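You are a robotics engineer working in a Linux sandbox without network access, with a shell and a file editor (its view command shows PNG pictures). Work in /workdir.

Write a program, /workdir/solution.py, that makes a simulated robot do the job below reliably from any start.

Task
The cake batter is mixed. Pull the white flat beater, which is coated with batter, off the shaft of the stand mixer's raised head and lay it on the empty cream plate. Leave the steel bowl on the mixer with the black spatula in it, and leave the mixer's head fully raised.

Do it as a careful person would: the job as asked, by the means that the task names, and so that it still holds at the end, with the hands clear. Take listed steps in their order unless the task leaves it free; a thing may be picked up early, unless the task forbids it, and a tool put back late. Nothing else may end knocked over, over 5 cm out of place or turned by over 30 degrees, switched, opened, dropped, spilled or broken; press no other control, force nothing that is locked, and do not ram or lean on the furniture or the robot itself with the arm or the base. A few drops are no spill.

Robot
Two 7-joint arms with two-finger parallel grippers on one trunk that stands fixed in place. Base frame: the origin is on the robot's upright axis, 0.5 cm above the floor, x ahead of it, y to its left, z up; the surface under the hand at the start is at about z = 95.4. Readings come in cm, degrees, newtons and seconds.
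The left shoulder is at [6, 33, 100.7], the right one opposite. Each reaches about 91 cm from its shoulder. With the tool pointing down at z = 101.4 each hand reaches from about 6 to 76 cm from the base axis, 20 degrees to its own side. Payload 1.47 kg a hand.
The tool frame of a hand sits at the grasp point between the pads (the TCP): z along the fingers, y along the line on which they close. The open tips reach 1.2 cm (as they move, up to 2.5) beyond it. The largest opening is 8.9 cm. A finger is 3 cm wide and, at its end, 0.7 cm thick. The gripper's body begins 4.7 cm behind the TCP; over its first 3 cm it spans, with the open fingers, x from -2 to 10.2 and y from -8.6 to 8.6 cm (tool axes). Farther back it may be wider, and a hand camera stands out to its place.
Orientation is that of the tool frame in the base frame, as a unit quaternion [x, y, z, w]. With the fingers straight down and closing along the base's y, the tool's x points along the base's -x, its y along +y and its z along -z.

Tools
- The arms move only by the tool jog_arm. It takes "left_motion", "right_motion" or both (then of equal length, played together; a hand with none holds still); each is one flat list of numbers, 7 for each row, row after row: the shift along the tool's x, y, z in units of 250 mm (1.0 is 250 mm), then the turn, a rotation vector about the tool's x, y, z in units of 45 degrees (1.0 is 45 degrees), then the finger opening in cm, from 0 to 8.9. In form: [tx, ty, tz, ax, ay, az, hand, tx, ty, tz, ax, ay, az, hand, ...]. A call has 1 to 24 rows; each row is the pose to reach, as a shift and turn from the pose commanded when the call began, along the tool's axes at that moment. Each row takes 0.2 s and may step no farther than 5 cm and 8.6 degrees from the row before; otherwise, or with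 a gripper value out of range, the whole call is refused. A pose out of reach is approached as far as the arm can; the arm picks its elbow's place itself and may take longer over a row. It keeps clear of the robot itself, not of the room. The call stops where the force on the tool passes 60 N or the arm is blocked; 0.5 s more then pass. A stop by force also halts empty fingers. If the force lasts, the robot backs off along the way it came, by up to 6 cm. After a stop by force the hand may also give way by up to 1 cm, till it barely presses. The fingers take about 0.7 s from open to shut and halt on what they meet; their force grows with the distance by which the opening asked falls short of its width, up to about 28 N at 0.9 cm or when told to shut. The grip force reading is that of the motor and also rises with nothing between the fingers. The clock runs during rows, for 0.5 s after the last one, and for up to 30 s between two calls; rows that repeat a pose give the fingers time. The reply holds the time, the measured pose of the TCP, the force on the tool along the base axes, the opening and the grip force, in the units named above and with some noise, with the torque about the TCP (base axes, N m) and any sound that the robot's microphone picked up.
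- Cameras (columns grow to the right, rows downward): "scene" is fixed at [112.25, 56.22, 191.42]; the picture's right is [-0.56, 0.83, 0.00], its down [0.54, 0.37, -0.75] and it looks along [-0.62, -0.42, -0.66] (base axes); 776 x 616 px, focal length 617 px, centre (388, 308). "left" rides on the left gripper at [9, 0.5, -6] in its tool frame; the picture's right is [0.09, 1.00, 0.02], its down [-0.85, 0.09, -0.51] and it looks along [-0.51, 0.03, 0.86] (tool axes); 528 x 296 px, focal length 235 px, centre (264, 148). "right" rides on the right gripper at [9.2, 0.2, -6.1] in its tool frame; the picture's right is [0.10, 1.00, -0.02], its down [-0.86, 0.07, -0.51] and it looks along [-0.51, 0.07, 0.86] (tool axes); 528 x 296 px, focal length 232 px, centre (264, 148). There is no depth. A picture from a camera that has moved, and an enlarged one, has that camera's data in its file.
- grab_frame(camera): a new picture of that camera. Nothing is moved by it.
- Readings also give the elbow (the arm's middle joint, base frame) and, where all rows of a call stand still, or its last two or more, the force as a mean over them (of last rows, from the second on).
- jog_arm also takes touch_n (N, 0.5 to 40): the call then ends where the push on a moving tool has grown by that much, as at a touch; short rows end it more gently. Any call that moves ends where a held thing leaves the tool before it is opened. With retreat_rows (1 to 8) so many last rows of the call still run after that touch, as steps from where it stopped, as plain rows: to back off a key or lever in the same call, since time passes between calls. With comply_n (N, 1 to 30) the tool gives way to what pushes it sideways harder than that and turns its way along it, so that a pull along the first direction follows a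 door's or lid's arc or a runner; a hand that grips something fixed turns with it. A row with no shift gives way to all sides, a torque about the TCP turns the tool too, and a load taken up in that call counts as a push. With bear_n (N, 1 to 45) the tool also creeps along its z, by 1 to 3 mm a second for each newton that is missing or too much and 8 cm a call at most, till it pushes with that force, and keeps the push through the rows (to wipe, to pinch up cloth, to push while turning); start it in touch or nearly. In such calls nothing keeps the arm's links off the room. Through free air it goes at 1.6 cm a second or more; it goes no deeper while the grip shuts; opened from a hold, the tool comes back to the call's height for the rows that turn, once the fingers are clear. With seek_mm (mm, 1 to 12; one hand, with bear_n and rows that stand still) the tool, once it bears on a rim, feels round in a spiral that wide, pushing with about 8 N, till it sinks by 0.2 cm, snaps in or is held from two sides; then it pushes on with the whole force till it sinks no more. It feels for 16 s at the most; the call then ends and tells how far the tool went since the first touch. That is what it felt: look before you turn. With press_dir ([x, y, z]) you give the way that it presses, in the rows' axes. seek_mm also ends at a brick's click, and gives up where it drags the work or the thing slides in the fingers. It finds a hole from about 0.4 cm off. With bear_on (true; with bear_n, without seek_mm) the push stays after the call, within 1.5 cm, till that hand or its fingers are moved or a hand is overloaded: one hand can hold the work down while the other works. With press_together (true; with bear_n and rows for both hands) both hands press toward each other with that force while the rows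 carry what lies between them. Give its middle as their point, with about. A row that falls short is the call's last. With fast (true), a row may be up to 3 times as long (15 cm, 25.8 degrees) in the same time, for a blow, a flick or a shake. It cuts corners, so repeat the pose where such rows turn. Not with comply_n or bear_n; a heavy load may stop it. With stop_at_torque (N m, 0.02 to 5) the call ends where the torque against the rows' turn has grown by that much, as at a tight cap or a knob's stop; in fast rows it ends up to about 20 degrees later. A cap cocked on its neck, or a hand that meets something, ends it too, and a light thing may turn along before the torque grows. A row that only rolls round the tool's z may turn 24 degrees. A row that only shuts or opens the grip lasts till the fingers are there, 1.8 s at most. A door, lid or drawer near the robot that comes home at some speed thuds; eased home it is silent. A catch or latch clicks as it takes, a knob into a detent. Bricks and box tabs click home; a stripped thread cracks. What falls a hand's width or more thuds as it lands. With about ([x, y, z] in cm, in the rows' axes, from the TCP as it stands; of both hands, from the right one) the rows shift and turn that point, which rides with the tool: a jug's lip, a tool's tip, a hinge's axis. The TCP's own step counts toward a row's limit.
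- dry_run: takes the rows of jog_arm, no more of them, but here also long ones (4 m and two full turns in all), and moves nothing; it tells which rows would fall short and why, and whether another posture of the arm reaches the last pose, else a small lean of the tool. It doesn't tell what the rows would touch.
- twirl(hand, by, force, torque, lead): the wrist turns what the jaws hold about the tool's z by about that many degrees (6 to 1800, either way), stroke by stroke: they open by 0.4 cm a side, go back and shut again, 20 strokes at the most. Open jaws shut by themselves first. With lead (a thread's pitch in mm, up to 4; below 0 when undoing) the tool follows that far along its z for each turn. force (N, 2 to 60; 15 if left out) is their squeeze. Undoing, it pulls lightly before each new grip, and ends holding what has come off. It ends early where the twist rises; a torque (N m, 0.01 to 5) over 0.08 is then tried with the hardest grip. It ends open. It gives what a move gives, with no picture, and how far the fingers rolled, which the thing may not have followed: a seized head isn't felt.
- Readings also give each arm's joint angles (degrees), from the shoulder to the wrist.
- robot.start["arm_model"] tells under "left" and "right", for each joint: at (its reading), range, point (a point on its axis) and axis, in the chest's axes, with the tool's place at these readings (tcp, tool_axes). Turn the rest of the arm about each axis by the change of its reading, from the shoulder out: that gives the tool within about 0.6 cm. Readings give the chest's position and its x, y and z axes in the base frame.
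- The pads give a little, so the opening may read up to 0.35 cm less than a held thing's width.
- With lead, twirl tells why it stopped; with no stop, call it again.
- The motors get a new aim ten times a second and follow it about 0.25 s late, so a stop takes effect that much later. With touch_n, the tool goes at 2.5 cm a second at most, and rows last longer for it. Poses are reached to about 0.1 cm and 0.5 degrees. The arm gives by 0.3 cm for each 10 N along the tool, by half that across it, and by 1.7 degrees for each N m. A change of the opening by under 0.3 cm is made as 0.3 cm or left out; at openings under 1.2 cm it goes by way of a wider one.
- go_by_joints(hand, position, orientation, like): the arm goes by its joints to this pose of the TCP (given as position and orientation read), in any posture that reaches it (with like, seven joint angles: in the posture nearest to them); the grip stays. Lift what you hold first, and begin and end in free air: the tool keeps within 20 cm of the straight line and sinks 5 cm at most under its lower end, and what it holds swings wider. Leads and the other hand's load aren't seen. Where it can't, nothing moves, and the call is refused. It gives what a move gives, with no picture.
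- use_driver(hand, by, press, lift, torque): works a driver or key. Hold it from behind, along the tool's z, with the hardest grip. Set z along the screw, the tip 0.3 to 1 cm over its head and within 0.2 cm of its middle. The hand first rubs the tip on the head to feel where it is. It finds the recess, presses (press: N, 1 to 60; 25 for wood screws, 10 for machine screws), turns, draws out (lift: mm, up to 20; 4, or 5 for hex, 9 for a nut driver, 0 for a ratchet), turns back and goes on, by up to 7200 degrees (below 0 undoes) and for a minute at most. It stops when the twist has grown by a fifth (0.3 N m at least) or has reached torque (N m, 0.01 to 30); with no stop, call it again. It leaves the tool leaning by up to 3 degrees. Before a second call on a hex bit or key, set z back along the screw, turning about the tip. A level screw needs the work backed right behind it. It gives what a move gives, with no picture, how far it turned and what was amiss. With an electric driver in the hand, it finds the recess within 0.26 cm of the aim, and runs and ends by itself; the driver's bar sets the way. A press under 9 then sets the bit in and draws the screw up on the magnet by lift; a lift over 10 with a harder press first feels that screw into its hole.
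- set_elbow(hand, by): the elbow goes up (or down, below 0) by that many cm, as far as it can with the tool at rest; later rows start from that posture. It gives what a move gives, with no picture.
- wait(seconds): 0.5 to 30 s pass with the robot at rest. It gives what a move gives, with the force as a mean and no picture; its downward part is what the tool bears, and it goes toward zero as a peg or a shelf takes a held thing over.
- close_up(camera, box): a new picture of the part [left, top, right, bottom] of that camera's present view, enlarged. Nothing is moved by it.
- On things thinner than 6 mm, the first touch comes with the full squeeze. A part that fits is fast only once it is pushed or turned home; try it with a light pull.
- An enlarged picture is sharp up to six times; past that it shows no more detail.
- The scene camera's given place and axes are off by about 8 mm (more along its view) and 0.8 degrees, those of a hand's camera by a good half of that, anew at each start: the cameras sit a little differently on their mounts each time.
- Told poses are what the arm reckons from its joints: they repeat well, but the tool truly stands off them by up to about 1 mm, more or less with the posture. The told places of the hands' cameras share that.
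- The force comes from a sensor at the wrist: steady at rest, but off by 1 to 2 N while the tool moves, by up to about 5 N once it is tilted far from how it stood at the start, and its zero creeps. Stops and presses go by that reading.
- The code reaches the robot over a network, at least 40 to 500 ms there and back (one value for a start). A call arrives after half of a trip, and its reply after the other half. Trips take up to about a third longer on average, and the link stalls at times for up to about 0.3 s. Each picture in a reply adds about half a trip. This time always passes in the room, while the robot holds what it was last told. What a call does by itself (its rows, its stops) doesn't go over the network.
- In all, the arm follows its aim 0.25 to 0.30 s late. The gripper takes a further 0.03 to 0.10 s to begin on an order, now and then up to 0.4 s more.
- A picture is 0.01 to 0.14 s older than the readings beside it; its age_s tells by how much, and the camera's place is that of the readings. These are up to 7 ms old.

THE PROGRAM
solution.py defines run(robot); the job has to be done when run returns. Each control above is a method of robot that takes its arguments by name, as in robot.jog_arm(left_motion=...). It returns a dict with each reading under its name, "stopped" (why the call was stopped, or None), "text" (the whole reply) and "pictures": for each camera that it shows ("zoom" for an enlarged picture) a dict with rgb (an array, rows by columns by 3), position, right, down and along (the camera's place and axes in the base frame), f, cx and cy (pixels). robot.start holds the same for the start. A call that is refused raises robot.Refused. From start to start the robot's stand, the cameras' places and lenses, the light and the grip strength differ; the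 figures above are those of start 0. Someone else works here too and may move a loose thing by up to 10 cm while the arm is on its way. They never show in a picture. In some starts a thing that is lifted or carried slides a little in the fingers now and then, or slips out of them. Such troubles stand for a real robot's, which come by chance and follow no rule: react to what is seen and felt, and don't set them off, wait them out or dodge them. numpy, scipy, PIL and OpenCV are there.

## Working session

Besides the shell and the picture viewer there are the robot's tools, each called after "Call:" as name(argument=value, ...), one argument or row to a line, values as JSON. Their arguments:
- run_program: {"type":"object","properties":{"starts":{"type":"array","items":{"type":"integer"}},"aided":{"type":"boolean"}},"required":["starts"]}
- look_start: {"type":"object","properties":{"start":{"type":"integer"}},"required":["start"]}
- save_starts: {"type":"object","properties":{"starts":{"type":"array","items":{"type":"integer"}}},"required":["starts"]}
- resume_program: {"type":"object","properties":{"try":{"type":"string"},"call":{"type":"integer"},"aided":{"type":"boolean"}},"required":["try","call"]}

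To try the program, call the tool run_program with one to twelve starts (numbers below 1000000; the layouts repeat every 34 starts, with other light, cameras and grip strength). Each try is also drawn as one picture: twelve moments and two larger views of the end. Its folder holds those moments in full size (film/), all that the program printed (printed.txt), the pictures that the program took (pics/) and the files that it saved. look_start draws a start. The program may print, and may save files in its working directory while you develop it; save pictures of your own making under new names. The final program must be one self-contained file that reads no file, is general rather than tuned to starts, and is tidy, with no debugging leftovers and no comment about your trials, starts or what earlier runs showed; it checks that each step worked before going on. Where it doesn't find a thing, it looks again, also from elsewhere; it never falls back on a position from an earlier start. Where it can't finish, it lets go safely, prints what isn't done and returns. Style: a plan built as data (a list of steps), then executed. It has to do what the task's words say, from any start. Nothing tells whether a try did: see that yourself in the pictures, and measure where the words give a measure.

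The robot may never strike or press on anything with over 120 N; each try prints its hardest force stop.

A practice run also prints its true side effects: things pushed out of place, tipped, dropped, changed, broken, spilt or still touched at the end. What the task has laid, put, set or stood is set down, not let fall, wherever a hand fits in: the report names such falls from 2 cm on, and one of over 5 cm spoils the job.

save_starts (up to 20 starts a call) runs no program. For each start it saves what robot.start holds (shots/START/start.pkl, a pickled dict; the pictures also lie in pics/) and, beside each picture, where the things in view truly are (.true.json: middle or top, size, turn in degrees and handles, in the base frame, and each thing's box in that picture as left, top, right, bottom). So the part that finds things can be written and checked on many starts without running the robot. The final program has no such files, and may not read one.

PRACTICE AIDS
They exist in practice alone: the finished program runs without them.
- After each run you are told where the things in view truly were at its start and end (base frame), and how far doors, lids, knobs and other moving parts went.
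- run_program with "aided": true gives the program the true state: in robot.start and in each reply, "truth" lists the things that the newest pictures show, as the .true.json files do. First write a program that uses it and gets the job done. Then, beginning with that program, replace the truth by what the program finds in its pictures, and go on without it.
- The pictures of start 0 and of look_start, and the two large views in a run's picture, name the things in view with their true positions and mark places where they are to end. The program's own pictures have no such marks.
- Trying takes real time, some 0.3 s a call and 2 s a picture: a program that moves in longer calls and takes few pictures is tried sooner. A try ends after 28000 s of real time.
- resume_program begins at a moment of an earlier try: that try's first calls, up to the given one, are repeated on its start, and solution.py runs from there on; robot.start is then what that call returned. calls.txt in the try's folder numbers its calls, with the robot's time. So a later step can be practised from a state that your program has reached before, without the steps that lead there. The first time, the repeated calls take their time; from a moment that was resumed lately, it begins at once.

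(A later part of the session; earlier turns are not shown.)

Call:
run_program(
  starts=[6802,6833,6815,6829,6800,6804,6807,6810,6818,6821,6824,6827],
)

```text
start 6802: the program ran to its end; ended at 212 s after 129 calls; force stops 0; side effects: mixer shaft was changed; picture: runs/062_start6802/film.png
truly, at the start (base frame, cm): flat beater middle [76.1, 27.4, 126.0], turned 50.0 degrees; cream side plate middle [80.6, -9.0, 98.3], turned 51.0 degrees; vanilla bottle cap middle [54.9, -62.6, 114.7], turned 176.0 degrees; vanilla bottle middle [54.9, -62.6, 105.6], turned 176.0 degrees; wire whisk middle [69.9, -31.2, 99.0], turned 69.0 degrees
truly, at the end (base frame, cm): flat beater middle [80.7, -9.7, 98.8], turned -80.0 degrees; cream side plate middle [80.6, -9.0, 98.3], turned 51.0 degrees; rubber spatula middle [73.4, 19.6, 113.5], turned -109.0 degrees; plastic chopping board middle [72.7, -14.5, 96.7], turned 85.0 degrees; vanilla bottle cap middle [54.9, -62.6, 114.7], turned 176.0 degrees; beater shaft middle [76.0, 34.3, 130.5], turned to -10.5 degrees (shut 0.0, open 360.0); steel mixing bowl middle [76.1, 26.0, 108.6], turned 84.0 degrees; mixer gear hub middle [75.9, 35.3, 133.0], turned to -4.4 degrees (shut 0.0, open 360.0); wire whisk middle [69.9, -31.2, 99.0], turned 69.0 degrees; vanilla bottle middle [54.9, -62.6, 105.6], turned 176.0 degrees
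truly, parts that move: mixer gear hub turns from 0 (shut) to 360 (open) degrees: 0 at the start, -4.6 to 0.1 on the way, -4.4 at the end; beater shaft turns from 0 (shut) to 360 (open) degrees: 0 at the start, -11.1 to 0.3 on the way, -10.5 at the end; mixer head turns from 0 (shut) to 57 (open) degrees: 57 at the start, 56.8 to 57 on the way, 57 at the end; mixer speed dial turns from 0 (shut) to 180 (open) degrees: 0 at the start, 0 to 0 on the way, 0 at the end
done: the beater lies on the plate

start 6833: the program ran to its end; ended at 200 s after 170 calls; force stops 0; side effects: none; picture: runs/062_start6833/film.png
truly, at the start (base frame, cm): flat beater middle [67.6, 20.9, 128.6], turned 50.0 degrees; cream side plate middle [73.4, -15.2, 100.3], turned 12.0 degrees; mixer head middle [67.0, 39.9, 132.0], turned to 57.0 degrees (shut 0.0, open 57.0); beater shaft middle [67.4, 27.9, 133.1], turned to -0.0 degrees (shut 0.0, open 360.0); mixer gear hub middle [67.4, 28.9, 135.7], turned to -0.0 degrees (shut 0.0, open 360.0); striped dish cloth middle [52.7, 53.8, 98.4], its own corners [[59.4, 45.3, 98.2], [59.6, 45.9, 98.3], [59.3, 46.0, 98.5], [58.7, 45.6, 98.7]], 26% lying open; rubber spatula middle [64.9, 12.8, 115.8], turned -109.0 degrees; wire whisk middle [63.2, -41.7, 100.8], turned 75.0 degrees; stand mixer middle [67.3, 29.4, 110.5], turned 92.0 degrees; steel mixing bowl middle [67.7, 19.4, 110.9], turned 84.0 degrees; plastic chopping board middle [64.4, -21.9, 98.7], turned 85.0 degrees; vanilla bottle cap middle [55.5, -67.5, 117.0], turned 149.0 degrees; mixer speed dial middle [74.6, 41.0, 133.8], turned to -0.0 degrees (shut 0.0, open 180.0); vanilla bottle middle [55.5, -67.5, 107.7], turned 149.0 degrees
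truly, at the end (base frame, cm): flat beater middle [77.0, -14.2, 100.9], turned -47.0 degrees; cream side plate middle [76.3, -12.7, 100.3], turned 17.0 degrees; rubber spatula middle [64.9, 12.8, 115.8], turned -109.0 degrees; plastic chopping board middle [64.4, -21.9, 98.7], turned 85.0 degrees; steel mixing bowl middle [67.7, 19.4, 110.9], turned 84.0 degrees; beater shaft middle [67.4, 27.9, 133.1], turned to 0.3 degrees (shut 0.0, open 360.0); mixer gear hub middle [67.4, 28.9, 135.7], turned to 0.1 degrees (shut 0.0, open 360.0); vanilla bottle cap middle [55.5, -67.5, 117.0], turned 149.0 degrees
truly, parts that move: mixer head turns from 0 (shut) to 57 (open) degrees: 57 at the start, 56.7 to 57 on the way, 57 at the end; beater shaft turns from 0 (shut) to 360 (open) degrees: -0 at the start, -3.4 to 0.4 on the way, 0.3 at the end; mixer gear hub turns from 0 (shut) to 360 (open) degrees: -0 at the start, -1.4 to 0.2 on the way, 0.1 at the end; mixer speed dial turns from 0 (shut) to 180 (open) degrees: -0 at the start, -0 to -0 on the way, 0 at the end
could not see that the plate is under it: the plate is no longer where it was
done: the beater lies on the plate

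start 6815: the program ran to its end; ended at 208 s after 135 calls; force stops 0; side effects: none; picture: runs/062_start6815/film.png
truly, at the start (base frame, cm): flat beater middle [72.6, 13.6, 128.0], turned 59.0 degrees; cream side plate middle [86.0, -23.0, 99.9], turned 76.0 degrees; striped dish cloth middle [52.9, 43.8, 97.9], its own corners [[60.8, 36.5, 97.7], [60.8, 37.1, 97.9], [60.5, 37.2, 98.1], [60.0, 36.7, 98.3]], 26% lying open; mixer head middle [69.1, 32.4, 131.4], turned to 57.0 degrees (shut 0.0, open 57.0); ring biscuit middle [59.8, 60.6, 114.9], turned 20.0 degrees; ring biscuit middle [62.8, 57.9, 114.3], turned 57.0 degrees; ring biscuit middle [59.4, 61.1, 111.3], turned -137.0 degrees; ring biscuit middle [66.8, 55.1, 113.8], turned -142.0 degrees; beater shaft middle [71.3, 20.5, 132.6], turned to -0.0 degrees (shut 0.0, open 360.0); ring biscuit middle [61.2, 62.0, 113.0], turned 80.0 degrees; mixer gear hub middle [71.1, 21.5, 135.2], turned to -0.0 degrees (shut 0.0, open 360.0); ring biscuit middle [58.6, 65.1, 114.3], turned -1.0 degrees; ring biscuit middle [67.1, 57.6, 114.5], turned 94.0 degrees; stand mixer middle [70.9, 22.0, 110.0], turned 101.0 degrees; ring biscuit middle [62.7, 61.5, 109.8], turned 25.0 degrees; ring biscuit middle [61.5, 64.0, 111.8], turned 58.0 degrees
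truly, at the end (base frame, cm): flat beater middle [86.7, -23.1, 100.4], turned 2.0 degrees; cream side plate middle [85.9, -23.0, 99.9], turned 75.0 degrees; mixer gear hub middle [71.1, 21.6, 135.2], turned to -2.6 degrees (shut 0.0, open 360.0); beater shaft middle [71.4, 20.5, 132.6], turned to -6.1 degrees (shut 0.0, open 360.0); plastic chopping board middle [75.9, -28.9, 98.2], turned 94.0 degrees; mixer head middle [69.1, 32.4, 131.4], turned to 57.0 degrees (shut 0.0, open 57.0); mixer speed dial middle [76.4, 34.6, 133.2], turned to 0.0 degrees (shut 0.0, open 180.0); wire whisk middle [78.4, -49.0, 100.7], turned 50.0 degrees; rubber spatula middle [71.1, 5.4, 115.2], turned -100.0 degrees; steel mixing bowl middle [72.8, 12.2, 110.4], turned 93.0 degrees
truly, parts that move: mixer head turns from 0 (shut) to 57 (open) degrees: 57 at the start, 57 to 57 on the way, 57 at the end; beater shaft turns from 0 (shut) to 360 (open) degrees: -0 at the start, -6.1 to 5.1 on the way, -6.1 at the end; mixer gear hub turns from 0 (shut) to 360 (open) degrees: -0 at the start, -2.6 to 2.1 on the way, -2.6 at the end; mixer speed dial turns from 0 (shut) to 180 (open) degrees: 0 at the start, 0 to 0 on the way, 0 at the end
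done: the beater lies on the plate

start 6829: the program ran to its end; ended at 199 s after 136 calls; force stops 0; side effects: none; picture: runs/062_start6829/film.png
truly, at the start (base frame, cm): flat beater middle [65.5, 19.9, 128.2], turned 63.0 degrees; cream side plate middle [79.9, -17.9, 100.2], turned -85.0 degrees; mixer head middle [60.7, 38.3, 131.6], turned to 57.0 degrees (shut 0.0, open 57.0); striped dish cloth middle [43.9, 48.6, 98.2], its own corners [[52.2, 41.8, 98.0], [52.2, 42.5, 98.2], [51.9, 42.5, 98.4], [51.5, 42.0, 98.6]], 26% lying open; beater shaft middle [63.7, 26.7, 132.8], turned to -0.0 degrees (shut 0.0, open 360.0); mixer gear hub middle [63.5, 27.7, 135.3], turned to -0.0 degrees (shut 0.0, open 360.0); stand mixer middle [63.3, 28.2, 110.3], turned 104.0 degrees; ring biscuit middle [52.3, 62.6, 115.8], turned 61.0 degrees; ring biscuit middle [56.8, 59.8, 115.2], turned -138.0 degrees; ring biscuit middle [53.2, 61.9, 112.0], turned -108.0 degrees; mixer speed dial middle [67.9, 40.9, 133.4], turned to 0.0 degrees (shut 0.0, open 180.0); ring biscuit middle [48.4, 65.7, 112.6], turned -134.0 degrees; ring biscuit middle [54.4, 63.3, 114.5], turned 126.0 degrees; ring biscuit middle [56.9, 62.5, 116.0], turned 98.0 degrees; steel mixing bowl middle [65.8, 18.5, 110.6], turned 96.0 degrees; rubber spatula middle [64.6, 11.5, 115.6], turned -96.0 degrees
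truly, at the end (base frame, cm): flat beater middle [80.3, -18.1, 100.5], turned -41.0 degrees; cream side plate middle [79.9, -17.9, 100.2], turned -86.0 degrees; mixer gear hub middle [63.5, 27.7, 135.3], turned to -2.6 degrees (shut 0.0, open 360.0); beater shaft middle [63.8, 26.7, 132.8], turned to -6.3 degrees (shut 0.0, open 360.0); mixer head middle [60.7, 38.3, 131.6], turned to 57.0 degrees (shut 0.0, open 57.0); mixer speed dial middle [67.9, 40.9, 133.4], turned to 0.0 degrees (shut 0.0, open 180.0); plastic chopping board middle [71.6, -22.2, 98.5], turned 98.0 degrees; wire whisk middle [72.3, -43.7, 100.8], turned 64.0 degrees; rubber spatula middle [64.6, 11.6, 115.5], turned -96.0 degrees; vanilla bottle cap middle [61.9, -73.0, 116.7], turned 142.0 degrees
truly, parts that move: mixer head turns from 0 (shut) to 57 (open) degrees: 57 at the start, 57 to 57 on the way, 57 at the end; beater shaft turns from 0 (shut) to 360 (open) degrees: -0 at the start, -6.3 to 7.3 on the way, -6.3 at the end; mixer gear hub turns from 0 (shut) to 360 (open) degrees: -0 at the start, -2.6 to 3 on the way, -2.6 at the end; mixer speed dial turns from 0 (shut) to 180 (open) degrees: 0 at the start, 0 to 0 on the way, 0 at the end
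done: the beater lies on the plate

start 6800: the program ran to its end; ended at 160 s after 116 calls; force stops 0; side effects: none; picture: runs/062_start6800/film.png
truly, at the start (base frame, cm): flat beater middle [63.8, 20.5, 125.2], turned 52.0 degrees; cream side plate middle [73.4, -16.1, 97.6], turned -33.0 degrees; mixer head middle [62.4, 39.1, 128.5], turned to 57.0 degrees (shut 0.0, open 57.0); ring biscuit middle [56.5, 67.5, 112.6], turned 13.0 degrees; ring biscuit middle [59.1, 64.6, 112.0], turned 51.0 degrees; ring biscuit middle [55.8, 72.1, 111.9], turned -7.0 degrees; glass jar lid middle [64.3, 71.0, 130.3], turned 86.0 degrees; ring biscuit middle [56.1, 68.1, 109.0], turned -144.0 degrees; ring biscuit middle [58.0, 68.7, 110.6], turned 73.0 degrees; ring biscuit middle [61.2, 64.8, 110.7], turned 116.0 degrees; ring biscuit middle [60.9, 68.9, 112.3], turned 82.0 degrees; ring biscuit middle [62.7, 61.3, 111.4], turned -149.0 degrees; ring biscuit middle [59.9, 63.8, 108.4], turned -119.0 degrees; ring biscuit middle [58.0, 73.1, 111.2], turned 137.0 degrees; mixer gear hub middle [63.2, 28.3, 132.1], turned to 0.0 degrees (shut 0.0, open 360.0); ring biscuit middle [58.4, 74.6, 112.3], turned 90.0 degrees
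truly, at the end (base frame, cm): flat beater middle [74.0, -16.0, 97.9], turned 7.0 degrees; cream side plate middle [73.4, -16.1, 97.6], turned -33.0 degrees; mixer gear hub middle [63.2, 28.4, 132.1], turned to 1.5 degrees (shut 0.0, open 360.0); beater shaft middle [63.2, 27.3, 129.6], turned to 3.7 degrees (shut 0.0, open 360.0); mixer head middle [62.4, 39.1, 128.5], turned to 57.0 degrees (shut 0.0, open 57.0); plastic chopping board middle [62.2, -21.3, 96.0], turned 87.0 degrees; wire whisk middle [64.2, -40.0, 98.2], turned 80.0 degrees; rubber spatula middle [61.4, 12.6, 112.7], turned -107.0 degrees
truly, parts that move: mixer head turns from 0 (shut) to 57 (open) degrees: 57 at the start, 57 to 57 on the way, 57 at the end; mixer gear hub turns from 0 (shut) to 360 (open) degrees: 0 at the start, -0.1 to 2.3 on the way, 1.5 at the end; beater shaft turns from 0 (shut) to 360 (open) degrees: 0 at the start, -0.3 to 5.4 on the way, 3.7 at the end
done: the beater lies on the plate

start 6804: the program ran to its end; ended at 151 s after 117 calls; force stops 0; side effects: none; picture: runs/062_start6804/film.png
truly, at the start (base frame, cm): flat beater middle [53.5, 14.6, 114.6], turned 56.0 degrees; cream side plate middle [62.1, -18.8, 89.3], turned 131.0 degrees; glass jar lid middle [50.9, 60.8, 118.6], turned 90.0 degrees; ring biscuit middle [44.1, 57.3, 102.6], turned 17.0 degrees; ring biscuit middle [43.2, 61.3, 102.1], turned -4.0 degrees; ring biscuit middle [46.6, 54.8, 102.1], turned 54.0 degrees; ring biscuit middle [45.4, 58.4, 100.9], turned 77.0 degrees; mixer head middle [51.1, 31.5, 117.6], turned to 57.0 degrees (shut 0.0, open 57.0); ring biscuit middle [45.4, 63.7, 102.4], turned 94.0 degrees; ring biscuit middle [43.7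, 57.7, 99.4], turned -140.0 degrees; ring biscuit middle [48.0, 58.7, 102.4], turned 86.0 degrees; ring biscuit middle [45.2, 62.3, 101.4], turned 141.0 degrees; ring biscuit middle [44.1, 65.4, 101.9], turned -124.0 degrees; ring biscuit middle [49.4, 59.5, 103.4], turned 112.0 degrees; ring biscuit middle [50.7, 55.7, 103.5], turned 86.0 degrees; ring biscuit middle [48.5, 55.2, 101.0], turned 120.0 degrees
truly, at the end (base frame, cm): flat beater middle [62.2, -18.8, 89.6], turned -12.0 degrees; cream side plate middle [62.1, -18.8, 89.3], turned 131.0 degrees; mixer gear hub middle [52.5, 21.7, 121.0], turned to 1.5 degrees (shut 0.0, open 360.0); beater shaft middle [52.6, 20.8, 118.6], turned to 3.5 degrees (shut 0.0, open 360.0); mixer head middle [51.1, 31.5, 117.6], turned to 57.0 degrees (shut 0.0, open 57.0); mixer speed dial middle [57.8, 33.2, 119.2], turned to 0.0 degrees (shut 0.0, open 180.0); plastic chopping board middle [54.7, -23.8, 87.8], turned 91.0 degrees; rubber spatula middle [51.8, 7.2, 103.1], turned -103.0 degrees; wire whisk middle [52.9, -43.7, 89.8], turned 48.0 degrees; vanilla bottle cap middle [40.0, -60.8, 104.4], turned 165.0 degrees; steel mixing bowl middle [53.7, 13.3, 98.7], turned 90.0 degrees
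truly, parts that move: mixer head turns from 0 (shut) to 57 (open) degrees: 57 at the start, 57 to 57 on the way, 57 at the end; mixer gear hub turns from 0 (shut) to 360 (open) degrees: 0 at the start, -0.1 to 1.5 on the way, 1.5 at the end; beater shaft turns from 0 (shut) to 360 (open) degrees: 0 at the start, -0.2 to 3.6 on the way, 3.5 at the end; mixer speed dial turns from 0 (shut) to 180 (open) degrees: 0 at the start, 0 to 0 on the way, 0 at the end
done: the beater lies on the plate

start 6807: the program ran to its end; ended at 158 s after 110 calls; force stops 0; side effects: none; picture: runs/062_start6807/film.png
truly, at the start (base frame, cm): flat beater middle [65.7, 16.6, 128.7], turned 57.0 degrees; cream side plate middle [76.4, -18.6, 100.5], turned 136.0 degrees; mixer head middle [62.9, 35.4, 132.1], turned to 57.0 degrees (shut 0.0, open 57.0); striped dish cloth middle [47.1, 47.5, 98.5], its own corners [[54.8, 39.9, 98.3], [54.9, 40.6, 98.5], [54.6, 40.6, 98.7], [54.1, 40.1, 98.9]], 26% lying open; beater shaft middle [64.7, 23.5, 133.3], turned to -0.0 degrees (shut 0.0, open 360.0); mixer gear hub middle [64.5, 24.5, 135.9], turned to -0.0 degrees (shut 0.0, open 360.0); ring biscuit middle [56.7, 60.2, 117.0], turned 55.0 degrees; stand mixer middle [64.4, 25.0, 110.6], turned 98.0 degrees; ring biscuit middle [53.5, 63.4, 117.7], turned 18.0 degrees; ring biscuit middle [61.1, 56.9, 116.4], turned -144.0 degrees; ring biscuit middle [57.6, 59.5, 113.0], turned -114.0 degrees; ring biscuit middle [53.0, 63.9, 113.6], turned -140.0 degrees; ring biscuit middle [59.0, 60.8, 115.6], turned 120.0 degrees; mixer speed dial middle [70.3, 37.3, 133.9], turned to 0.0 degrees (shut 0.0, open 180.0); ring biscuit middle [55.1, 64.9, 115.5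], turned 78.0 degrees; ring biscuit middle [61.5, 59.6, 117.2], turned 92.0 degrees
truly, at the end (base frame, cm): flat beater middle [76.8, -18.5, 100.8], turned 18.0 degrees; cream side plate middle [76.3, -18.7, 100.5], turned 135.0 degrees; mixer gear hub middle [64.5, 24.5, 135.9], turned to 0.7 degrees (shut 0.0, open 360.0); beater shaft middle [64.7, 23.5, 133.3], turned to 1.6 degrees (shut 0.0, open 360.0); mixer head middle [62.9, 35.5, 132.1], turned to 57.0 degrees (shut 0.0, open 57.0); mixer speed dial middle [70.3, 37.3, 133.9], turned to 0.0 degrees (shut 0.0, open 180.0); plastic chopping board middle [67.4, -26.2, 98.8], turned 92.0 degrees; wire whisk middle [71.7, -47.2, 101.1], turned 81.0 degrees; rubber spatula middle [63.9, 8.3, 115.9], turned -102.0 degrees
truly, parts that move: mixer head turns from 0 (shut) to 57 (open) degrees: 57 at the start, 57 to 57 on the way, 57 at the end; beater shaft turns from 0 (shut) to 360 (open) degrees: -0 at the start, -0 to 7.3 on the way, 1.6 at the end; mixer gear hub turns from 0 (shut) to 360 (open) degrees: -0 at the start, -0 to 3 on the way, 0.7 at the end; mixer speed dial turns from 0 (shut) to 180 (open) degrees: 0 at the start, 0 to 0 on the way, 0 at the end
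done: the beater lies on the plate

start 6810: the program ran to its end; ended at 154 s after 123 calls; force stops 0; side effects: none; picture: runs/062_start6810/film.png
truly, at the start (base frame, cm): flat beater middle [65.3, 21.4, 126.4], turned 60.0 degrees; cream side plate middle [79.1, -14.2, 98.8], turned -64.0 degrees; mixer head middle [61.4, 39.7, 129.7], turned to 57.0 degrees (shut 0.0, open 57.0); mixer gear hub middle [63.7, 29.1, 133.4], turned to 0.0 degrees (shut 0.0, open 360.0); striped dish cloth middle [45.3, 50.6, 96.8], its own corners [[53.2, 43.6, 96.6], [53.3, 44.2, 96.8], [53.0, 44.2, 97.0], [52.5, 43.8, 97.2]], 26% lying open; stand mixer middle [63.5, 29.6, 108.7], turned 102.0 degrees; mixer speed dial middle [68.6, 42.0, 131.5], turned to 0.0 degrees (shut 0.0, open 180.0); rubber spatula middle [64.0, 13.2, 113.9], turned -99.0 degrees; steel mixing bowl middle [65.6, 20.0, 109.0], turned 94.0 degrees; ring biscuit middle [54.4, 64.3, 113.7], turned 58.0 degrees; ring biscuit middle [58.6, 61.4, 113.1], turned -141.0 degrees; vanilla bottle cap middle [58.7, -62.1, 115.0], turned 140.0 degrees; ring biscuit middle [55.3, 63.6, 110.0], turned -111.0 degrees; ring biscuit middle [50.8, 67.4, 110.6], turned -136.0 degrees; ring biscuit middle [56.5, 64.8, 112.4], turned 124.0 degrees; ring biscuit middle [52.7, 68.4, 112.3], turned 81.0 degrees
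truly, at the end (base frame, cm): flat beater middle [79.1, -14.1, 99.1], turned -2.0 degrees; cream side plate middle [78.9, -14.2, 98.8], turned -65.0 degrees; mixer gear hub middle [63.6, 29.1, 133.4], turned to 1.8 degrees (shut 0.0, open 360.0); beater shaft middle [63.8, 28.1, 130.8], turned to 4.4 degrees (shut 0.0, open 360.0); mixer head middle [61.4, 39.7, 129.7], turned to 57.0 degrees (shut 0.0, open 57.0); mixer speed dial middle [68.6, 42.0, 131.5], turned to 0.0 degrees (shut 0.0, open 180.0); plastic chopping board middle [69.4, -20.3, 97.1], turned 95.0 degrees; wire whisk middle [69.7, -37.8, 99.5], turned 79.0 degrees; vanilla bottle cap middle [58.7, -62.1, 115.0], turned 140.0 degrees; vanilla bottle middle [58.7, -62.1, 106.0], turned 140.0 degrees; rubber spatula middle [64.0, 13.3, 113.8], turned -99.0 degrees
truly, parts that move: mixer head turns from 0 (shut) to 57 (open) degrees: 57 at the start, 57 to 57 on the way, 57 at the end; mixer gear hub turns from 0 (shut) to 360 (open) degrees: 0 at the start, 0 to 2.6 on the way, 1.8 at the end; mixer speed dial turns from 0 (shut) to 180 (open) degrees: 0 at the start, 0 to 0 on the way, 0 at the end; beater shaft turns from 0 (shut) to 360 (open) degrees: 0 at the start, 0 to 6.3 on the way, 4.4 at the end
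done: the beater lies on the plate

start 6818: the program ran to its end; ended at 198 s after 123 calls; force stops 0; side effects: none; picture: runs/062_start6818/film.png
truly, at the start (base frame, cm): flat beater middle [66.7, 17.6, 126.4], turned 52.0 degrees; cream side plate middle [75.8, -19.1, 98.6], turned 8.0 degrees; mixer head middle [65.5, 36.4, 129.7], turned to 57.0 degrees (shut 0.0, open 57.0); beater shaft middle [66.3, 24.5, 130.9], turned to 0.0 degrees (shut 0.0, open 360.0); mixer gear hub middle [66.2, 25.5, 133.5], turned to 0.0 degrees (shut 0.0, open 360.0); stand mixer middle [66.1, 26.0, 108.5], turned 94.0 degrees; mixer speed dial middle [72.9, 37.7, 131.6], turned to 0.0 degrees (shut 0.0, open 180.0); striped dish cloth middle [50.9, 49.5, 96.6], its own corners [[57.8, 41.4, 96.4], [58.0, 42.1, 96.5], [57.7, 42.1, 96.7], [57.1, 41.7, 96.9]], 26% lying open; rubber spatula middle [64.3, 9.5, 113.8], turned -107.0 degrees; steel mixing bowl middle [66.8, 16.1, 108.9], turned 86.0 degrees; ring biscuit middle [65.9, 58.9, 112.4], turned -149.0 degrees; ring biscuit middle [62.2, 62.2, 113.0], turned 50.0 degrees; ring biscuit middle [63.0, 61.4, 109.4], turned -119.0 degrees; ring biscuit middle [59.6, 65.2, 113.6], turned 13.0 degrees; ring biscuit middle [66.5, 61.3, 113.2], turned 88.0 degrees; ring biscuit middle [64.3, 62.5, 111.7], turned 116.0 degrees
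truly, at the end (base frame, cm): flat beater middle [76.0, -19.1, 98.9], turned 4.0 degrees; cream side plate middle [75.6, -19.1, 98.6], turned 7.0 degrees; mixer gear hub middle [66.2, 25.5, 133.5], turned to 3.9 degrees (shut 0.0, open 360.0); beater shaft middle [66.2, 24.5, 130.9], turned to 9.4 degrees (shut 0.0, open 360.0); mixer head middle [65.5, 36.4, 129.7], turned to 57.0 degrees (shut 0.0, open 57.0); mixer speed dial middle [72.9, 37.7, 131.6], turned to 0.0 degrees (shut 0.0, open 180.0); plastic chopping board middle [65.0, -24.7, 96.9], turned 87.0 degrees; wire whisk middle [62.7, -42.6, 99.4], turned 71.0 degrees; rubber spatula middle [64.3, 9.6, 113.7], turned -107.0 degrees
truly, parts that move: mixer head turns from 0 (shut) to 57 (open) degrees: 57 at the start, 57 to 57 on the way, 57 at the end; beater shaft turns from 0 (shut) to 360 (open) degrees: 0 at the start, -0.4 to 9.9 on the way, 9.4 at the end; mixer gear hub turns from 0 (shut) to 360 (open) degrees: 0 at the start, -0.2 to 4.1 on the way, 3.9 at the end; mixer speed dial turns from 0 (shut) to 180 (open) degrees: 0 at the start, 0 to 0 on the way, 0 at the end
done: the beater lies on the plate

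start 6821: the program ran to its end; ended at 203 s after 116 calls; force stops 0; side effects: none; picture: runs/062_start6821/film.png
truly, at the start (base frame, cm): flat beater middle [61.5, 26.0, 128.8], turned 61.0 degrees; cream side plate middle [75.3, -9.0, 100.6], turned 157.0 degrees; mixer head middle [57.3, 44.6, 132.2], turned to 57.0 degrees (shut 0.0, open 57.0); beater shaft middle [60.0, 32.8, 133.4], turned to -0.0 degrees (shut 0.0, open 360.0); mixer gear hub middle [59.7, 33.8, 136.0], turned to -0.0 degrees (shut 0.0, open 360.0); stand mixer middle [59.5, 34.3, 110.7], turned 103.0 degrees; rubber spatula middle [60.4, 17.6, 116.1], turned -98.0 degrees; steel mixing bowl middle [61.9, 24.6, 111.1], turned 95.0 degrees; striped dish cloth middle [40.6, 55.4, 98.6], its own corners [[48.8, 48.4, 98.4], [48.8, 49.1, 98.6], [48.5, 49.1, 98.8], [48.1, 48.6, 99.0]], 26% lying open; mixer speed dial middle [64.5, 47.1, 134.1], turned to 0.0 degrees (shut 0.0, open 180.0); ring biscuit middle [50.0, 68.0, 113.3], turned -110.0 degrees; ring biscuit middle [57.1, 68.0, 113.1], turned -61.0 degrees; plastic chopping board middle [66.6, -16.6, 98.9], turned 96.0 degrees; ring biscuit middle [50.6, 71.8, 109.3], turned -117.0 degrees; ring biscuit middle [53.4, 71.0, 111.1], turned 118.0 degrees
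truly, at the end (base frame, cm): flat beater middle [75.6, -8.6, 100.9], turned 32.0 degrees; cream side plate middle [75.2, -8.9, 100.6], turned 157.0 degrees; mixer gear hub middle [59.7, 33.8, 136.0], turned to 3.8 degrees (shut 0.0, open 360.0); beater shaft middle [59.9, 32.8, 133.4], turned to 9.2 degrees (shut 0.0, open 360.0); mixer head middle [57.3, 44.6, 132.2], turned to 57.0 degrees (shut 0.0, open 57.0); mixer speed dial middle [64.5, 47.1, 134.1], turned to 0.0 degrees (shut 0.0, open 180.0); plastic chopping board middle [66.6, -16.6, 98.9], turned 96.0 degrees; wire whisk middle [71.7, -36.3, 101.2], turned 89.0 degrees; rubber spatula middle [60.4, 17.6, 116.0], turned -98.0 degrees
truly, parts that move: mixer head turns from 0 (shut) to 57 (open) degrees: 57 at the start, 57 to 57 on the way, 57 at the end; beater shaft turns from 0 (shut) to 360 (open) degrees: -0 at the start, -0 to 9.5 on the way, 9.2 at the end; mixer gear hub turns from 0 (shut) to 360 (open) degrees: -0 at the start, -0 to 4 on the way, 3.8 at the end; mixer speed dial turns from 0 (shut) to 180 (open) degrees: 0 at the start, 0 to 0 on the way, 0 at the end
done: the beater lies on the plate

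start 6824: the program ran to its end; ended at 181 s after 125 calls; force stops 0; side effects: none; picture: runs/062_start6824/film.png
truly, at the start (base frame, cm): flat beater middle [53.4, 13.9, 115.9], turned 53.0 degrees; cream side plate middle [62.1, -21.8, 90.5], turned -22.0 degrees; glass jar lid middle [53.2, 60.3, 123.2], turned 86.0 degrees; ring biscuit middle [45.5, 56.8, 105.5], turned 14.0 degrees; ring biscuit middle [44.7, 61.3, 104.9], turned -7.0 degrees; ring biscuit middle [48.1, 53.9, 104.9], turned 51.0 degrees; ring biscuit middle [46.9, 58.0, 103.6], turned 74.0 degrees; ring biscuit middle [45.0, 57.4, 101.9], turned -143.0 degrees; ring biscuit middle [49.8, 58.2, 105.3], turned 82.0 degrees; ring biscuit middle [47.2, 63.9, 105.3], turned 91.0 degrees; ring biscuit middle [46.9, 62.3, 104.1], turned 137.0 degrees; ring biscuit middle [45.9, 65.8, 104.7], turned -127.0 degrees; ring biscuit middle [51.4, 59.0, 106.4], turned 108.0 degrees; ring biscuit middle [52.7, 54.6, 106.5], turned 82.0 degrees; ring biscuit middle [50.1, 54.2, 103.7], turned 116.0 degrees; ring biscuit middle [47.4, 60.0, 102.5], turned 52.0 degrees
truly, at the end (base frame, cm): flat beater middle [62.4, -21.9, 90.7], turned -39.0 degrees; cream side plate middle [62.1, -21.6, 90.5], turned -22.0 degrees; mixer gear hub middle [52.8, 21.1, 122.3], turned to 1.4 degrees (shut 0.0, open 360.0); beater shaft middle [52.9, 20.2, 120.0], turned to 3.4 degrees (shut 0.0, open 360.0); plastic chopping board middle [52.5, -24.7, 88.9], turned 88.0 degrees; mixer head middle [52.0, 31.0, 118.9], turned to 57.0 degrees (shut 0.0, open 57.0); wire whisk middle [48.7, -41.7, 91.2], turned 109.0 degrees; mixer speed dial middle [58.8, 32.3, 120.6], turned to 0.0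 degrees (shut 0.0, open 180.0); rubber spatula middle [51.4, 6.6, 104.4], turned -106.0 degrees; steel mixing bowl middle [53.5, 12.6, 99.9], turned 87.0 degrees
truly, parts that move: mixer gear hub turns from 0 (shut) to 360 (open) degrees: 0 at the start, -0.1 to 1.6 on the way, 1.4 at the end; beater shaft turns from 0 (shut) to 360 (open) degrees: 0 at the start, -0.2 to 3.8 on the way, 3.4 at the end; mixer head turns from 0 (shut) to 57 (open) degrees: 57 at the start, 57 to 57 on the way, 57 at the end; mixer speed dial turns from 0 (shut) to 180 (open) degrees: 0 at the start, 0 to 0 on the way, 0 at the end
done: the beater lies on the plate

start 6827: the program ran to its end; ended at 175 s after 130 calls; force stops 0; side effects: none; picture: runs/062_start6827/film.png
truly, at the start (base frame, cm): flat beater middle [60.1, 9.7, 113.3], turned 56.0 degrees; cream side plate middle [68.5, -22.4, 88.6], turned 3.0 degrees; glass jar lid middle [57.7, 54.8, 117.0], turned 90.0 degrees; ring biscuit middle [51.1, 51.3, 101.6], turned 17.0 degrees; ring biscuit middle [50.2, 55.2, 101.0], turned -4.0 degrees; ring biscuit middle [51.0, 59.2, 100.9], turned -124.0 degrees; ring biscuit middle [52.3, 57.6, 101.4], turned 94.0 degrees; ring biscuit middle [52.1, 56.2, 100.4], turned 141.0 degrees; ring biscuit middle [52.3, 52.5, 99.9], turned 77.0 degrees; ring biscuit middle [50.7, 51.8, 98.5], turned -140.0 degrees; ring biscuit middle [53.5, 48.9, 101.0], turned 54.0 degrees; ring biscuit middle [54.8, 52.7, 101.4], turned 85.0 degrees; ring biscuit middle [50.7, 56.6, 97.8], turned 173.0 degrees; ring biscuit middle [56.2, 53.5, 102.3], turned 112.0 degrees; ring biscuit middle [55.3, 49.3, 100.0], turned 120.0 degrees; ring biscuit middle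 [57.5, 49.7, 102.4], turned 86.0 degrees
truly, at the end (base frame, cm): flat beater middle [68.9, -22.3, 89.0], turned -13.0 degrees; cream side plate middle [68.4, -22.2, 88.6], turned 2.0 degrees; rubber spatula middle [58.5, 2.5, 102.1], turned -103.0 degrees; beater shaft middle [59.2, 15.8, 117.2], turned to 1.3 degrees (shut 0.0, open 360.0); mixer gear hub middle [59.1, 16.7, 119.5], turned to 0.5 degrees (shut 0.0, open 360.0); steel mixing bowl middle [60.3, 8.5, 97.8], turned 90.0 degrees; plastic chopping board middle [61.2, -27.7, 87.2], turned 91.0 degrees; wire whisk middle [60.4, -43.4, 89.3], turned 75.0 degrees; mixer head middle [57.8, 26.2, 116.2], turned to 57.0 degrees (shut 0.0, open 57.0); stand mixer middle [59.0, 17.1, 97.5], turned 98.0 degrees; mixer speed dial middle [64.3, 27.8, 117.8], turned to 0.0 degrees (shut 0.0, open 180.0)
truly, parts that move: mixer head turns from 0 (shut) to 57 (open) degrees: 57 at the start, 57 to 57 on the way, 57 at the end; mixer gear hub turns from 0 (shut) to 360 (open) degrees: -0 at the start, -0.2 to 0.6 on the way, 0.5 at the end; beater shaft turns from 0 (shut) to 360 (open) degrees: -0 at the start, -0.5 to 1.5 on the way, 1.3 at the end; mixer speed dial turns from 0 (shut) to 180 (open) degrees: 0 at the start, 0 to 0 on the way, 0 at the end
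done: the beater lies on the plate
```

```bash
cd /workdir && ls runs/062_start6802 runs/062_start6802/film | head -40; cat dev/last.py dev/mont.py | head -40; python - <<'E'
from PIL import Image
import glob
ds=[f'runs/062_start{s}' for s in (6802, 6833, 6815, 6829, 6800, 6804, 6807, 6810, 6818, 6821, 6824, 6827)]
W=Image.new('RGB',(4*420,3*334))
for i,d in enumerate(ds):
    f=sorted(glob.glob(d+'/film/*'))
    f=[x for x in f if x.endswith(('.png','.jpg'))]
    im=Image.open([x for x in f if 'end' not in x][-1]).resize((420,334))
    W.paste(im,(i%4*420,i//4*334))
W.save('/tmp/end062.png')
E
```

```text
runs/062_start6802:
calls.txt
film
film.png
pics
printed.txt
solution.py

runs/062_start6802/film:
00_0s.png
01_20s.png
02_40s.png
03_49s.png
04_65s.png
05_90s.png
06_108s.png
07_138s.png
08_156s.png
09_180s.png
10_207s.png
11_212s.png
import sys,glob
from PIL import Image
d=sorted(glob.glob('/workdir/runs/'+sys.argv[1]+'*'))[-1]; n=int(sys.argv[2]); H=int(sys.argv[3]) if len(sys.argv)>3 else 380
fs=[f for f in sorted(glob.glob(d+'/pics/*.png')) if 'scene' not in f or len(sys.argv)>4][-n:]
ims=[Image.open(f).convert('RGB') for f in fs]; ims=[i.resize((i.width*H//i.height,H)) for i in ims]
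rows=[[]]
for i in ims:
    if sum(j.width for j in rows[-1])+i.width>1900: rows.append([])
    rows[-1].append(i)
m=Image.new('RGB',(max(sum(j.width for j in r) for r in rows),H*len(rows)))
for y,r in enumerate(rows):
    x=0
    for i in r: m.paste(i,(x,y*H)); x+=i.width
m.save('/workdir/pics/w1.png'); print([f.split('/')[-1] for f in fs])
import sys
from PIL import Image, ImageDraw
def mont(files,out,cols,scale=1.0,labels=None,crop=None):
    ims=[Image.open(f).convert('RGB') if isinstance(f,str) else f for f in files]
    if crop: ims=[i.crop(crop) for i in ims]
    ims=[i.resize((int(i.width*scale),int(i.height*scale)),Image.LANCZOS) for i in ims]
    w=max(i.width for i in ims);h=max(i.height for i in ims)
    rows=(len(ims)+cols-1)//cols
    M=Image.new('RGB',(w*cols,h*rows))
    for k,i in enumerate(ims):
        M.paste(i,((k%cols)*w,(k//cols)*h))
        ImageDraw.Draw(M).text(((k%cols)*w+3,(k//cols)*h+3),str(labels[k]) if labels else (files[k] if isinstance(files[k],str) else str(k)),fill=(255,0,255))
    M.save(out)
if __name__=='__main__':
    mont(sys.argv[4:],sys.argv[1],int(sys.argv[2]),float(sys.argv[3]))
```

View /tmp/end062.png

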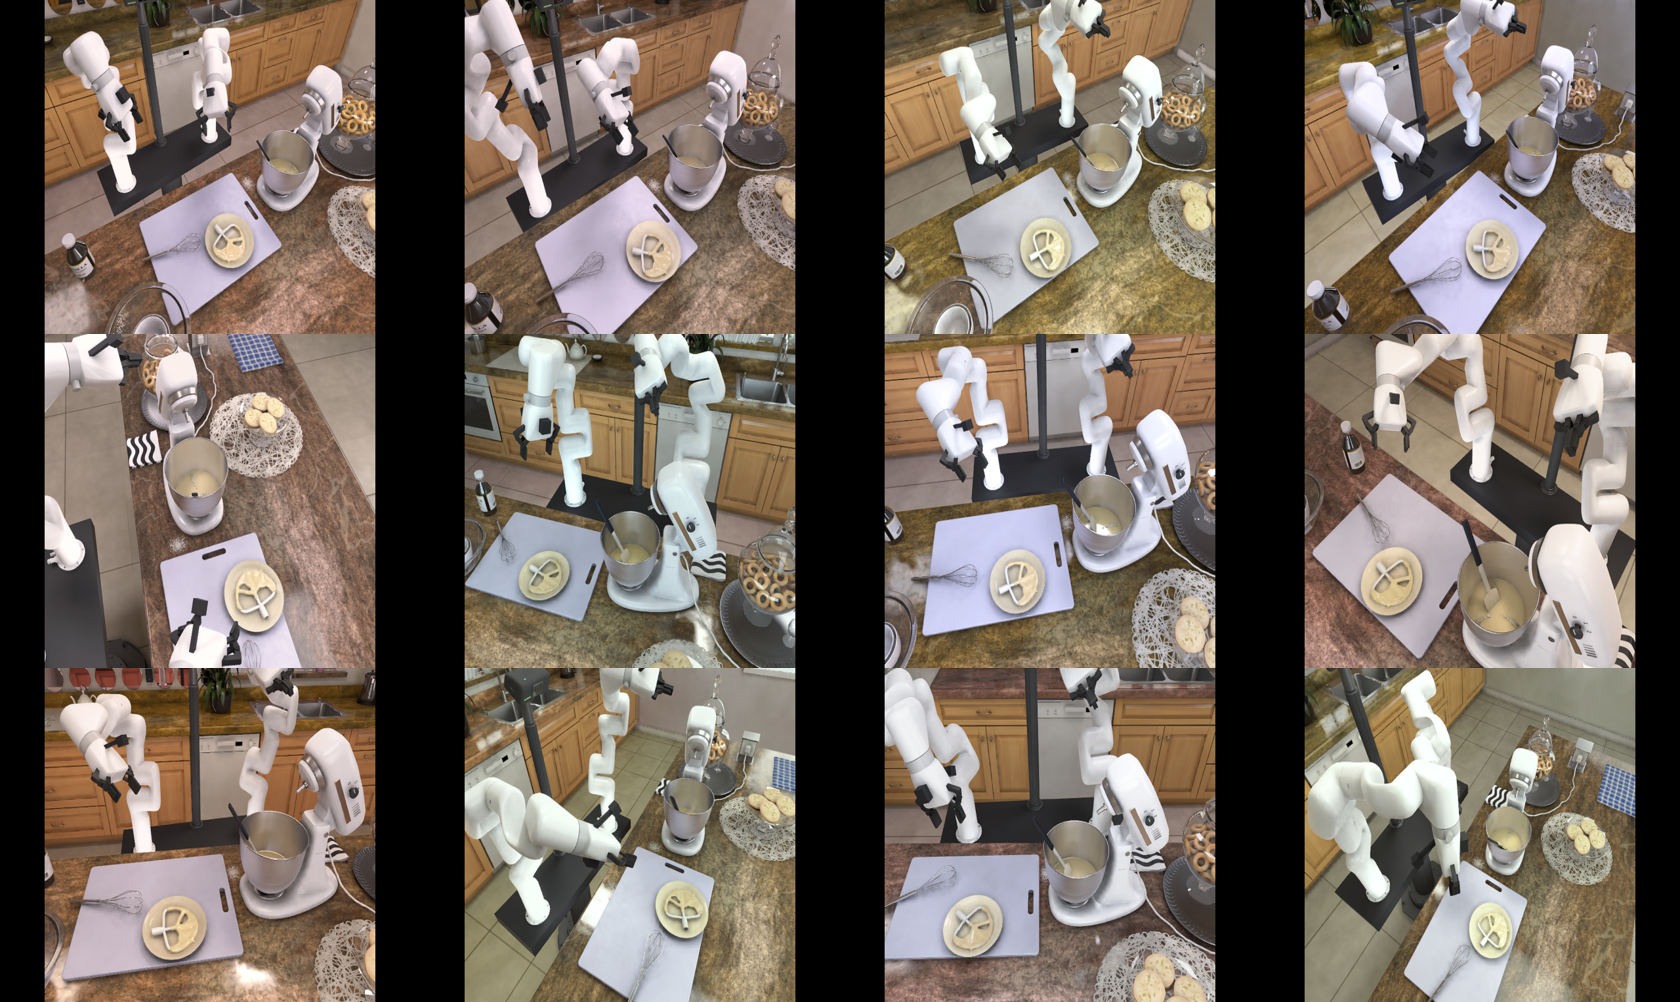

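```bash
cd /workdir && sed -n 38,100p runs/062_start6802/calls.txt | cut -c1-170; cat dev/shaft.py
```

```text
38 56.4 s go_by_joints
39 58.0 s go_by_joints
40 59.4 s wait
41 59.8 s grab_frame
42 61.0 s grab_frame
43 63.4 s jog_arm
44 64.8 s wait
45 65.2 s grab_frame
46 67.1 s jog_arm
47 68.5 s wait
48 71.8 s jog_arm
49 73.2 s wait
50 74.6 s jog_arm
51 78.5 s jog_arm
52 80.5 s jog_arm
53 82.2 s jog_arm
54 84.1 s jog_arm
55 86.1 s jog_arm
56 88.0 s jog_arm
57 89.9 s jog_arm
58 91.8 s jog_arm
59 93.8 s jog_arm
60 95.8 s jog_arm
61 97.7 s jog_arm
62 99.6 s jog_arm
63 101.6 s jog_arm
64 103.5 s jog_arm
65 105.4 s jog_arm
66 107.6 s jog_arm
67 109.6 s jog_arm
68 111.5 s jog_arm
69 113.5 s jog_arm
70 115.4 s jog_arm
71 117.3 s jog_arm
72 119.3 s jog_arm
73 121.4 s jog_arm
74 123.3 s jog_arm
75 125.3 s jog_arm
76 127.2 s jog_arm
77 129.9 s jog_arm
78 131.8 s jog_arm
79 134.6 s jog_arm
80 138.1 s jog_arm
81 138.5 s grab_frame
82 139.1 s grab_frame
83 139.7 s grab_frame
84 140.4 s close_up
85 144.9 s go_by_joints
86 146.5 s go_by_joints
87 148.3 s go_by_joints
88 149.8 s go_by_joints
89 151.5 s go_by_joints
90 153.2 s go_by_joints
91 154.8 s go_by_joints
92 156.3 s go_by_joints
93 157.7 s wait
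94 160.4 s go_by_joints
95 162.2 s go_by_joints
96 163.8 s go_by_joints
97 165.9 s go_by_joints
98 167.6 s go_by_joints
99 169.0 s go_by_joints
100 170.6 s go_by_joints
import sys,glob,re
for d in sorted(sum((glob.glob('/workdir/runs/'+a+'*') for a in sys.argv[1:]),[])):
    sh=0; out=[]; on=False
    for l in open(d+'/dev_log.txt'):
        m=re.search(r'SHAFT (-?[\d.]+)',l)
        if m: sh=float(m.group(1))
        if l.startswith('STEP pull'): out.append('[%.1f]'%sh); on=True
        elif l.startswith('STEP'): on=False
        m=re.search(r'cpu .* (\(.*\))',l)
        if m: g=m.group(1)
        m=re.search(r'PULL d \[(.*?)\] F \[(.*?)\]',l)
        if m and on:
            p=[float(x) for x in m.group(1).split()]; F=[float(x) for x in m.group(2).split()]
            out.append('%d/%.0f,%.0f/%.0f'%(round(p[0]*100),F[0],F[1],sh)+('P' if 'pop' in l else ''))
            if 'pop' in l: on=False
    print(d[-3:],g,*out[:1],*out[1:][-9:],'=%.1f'%sh)
```

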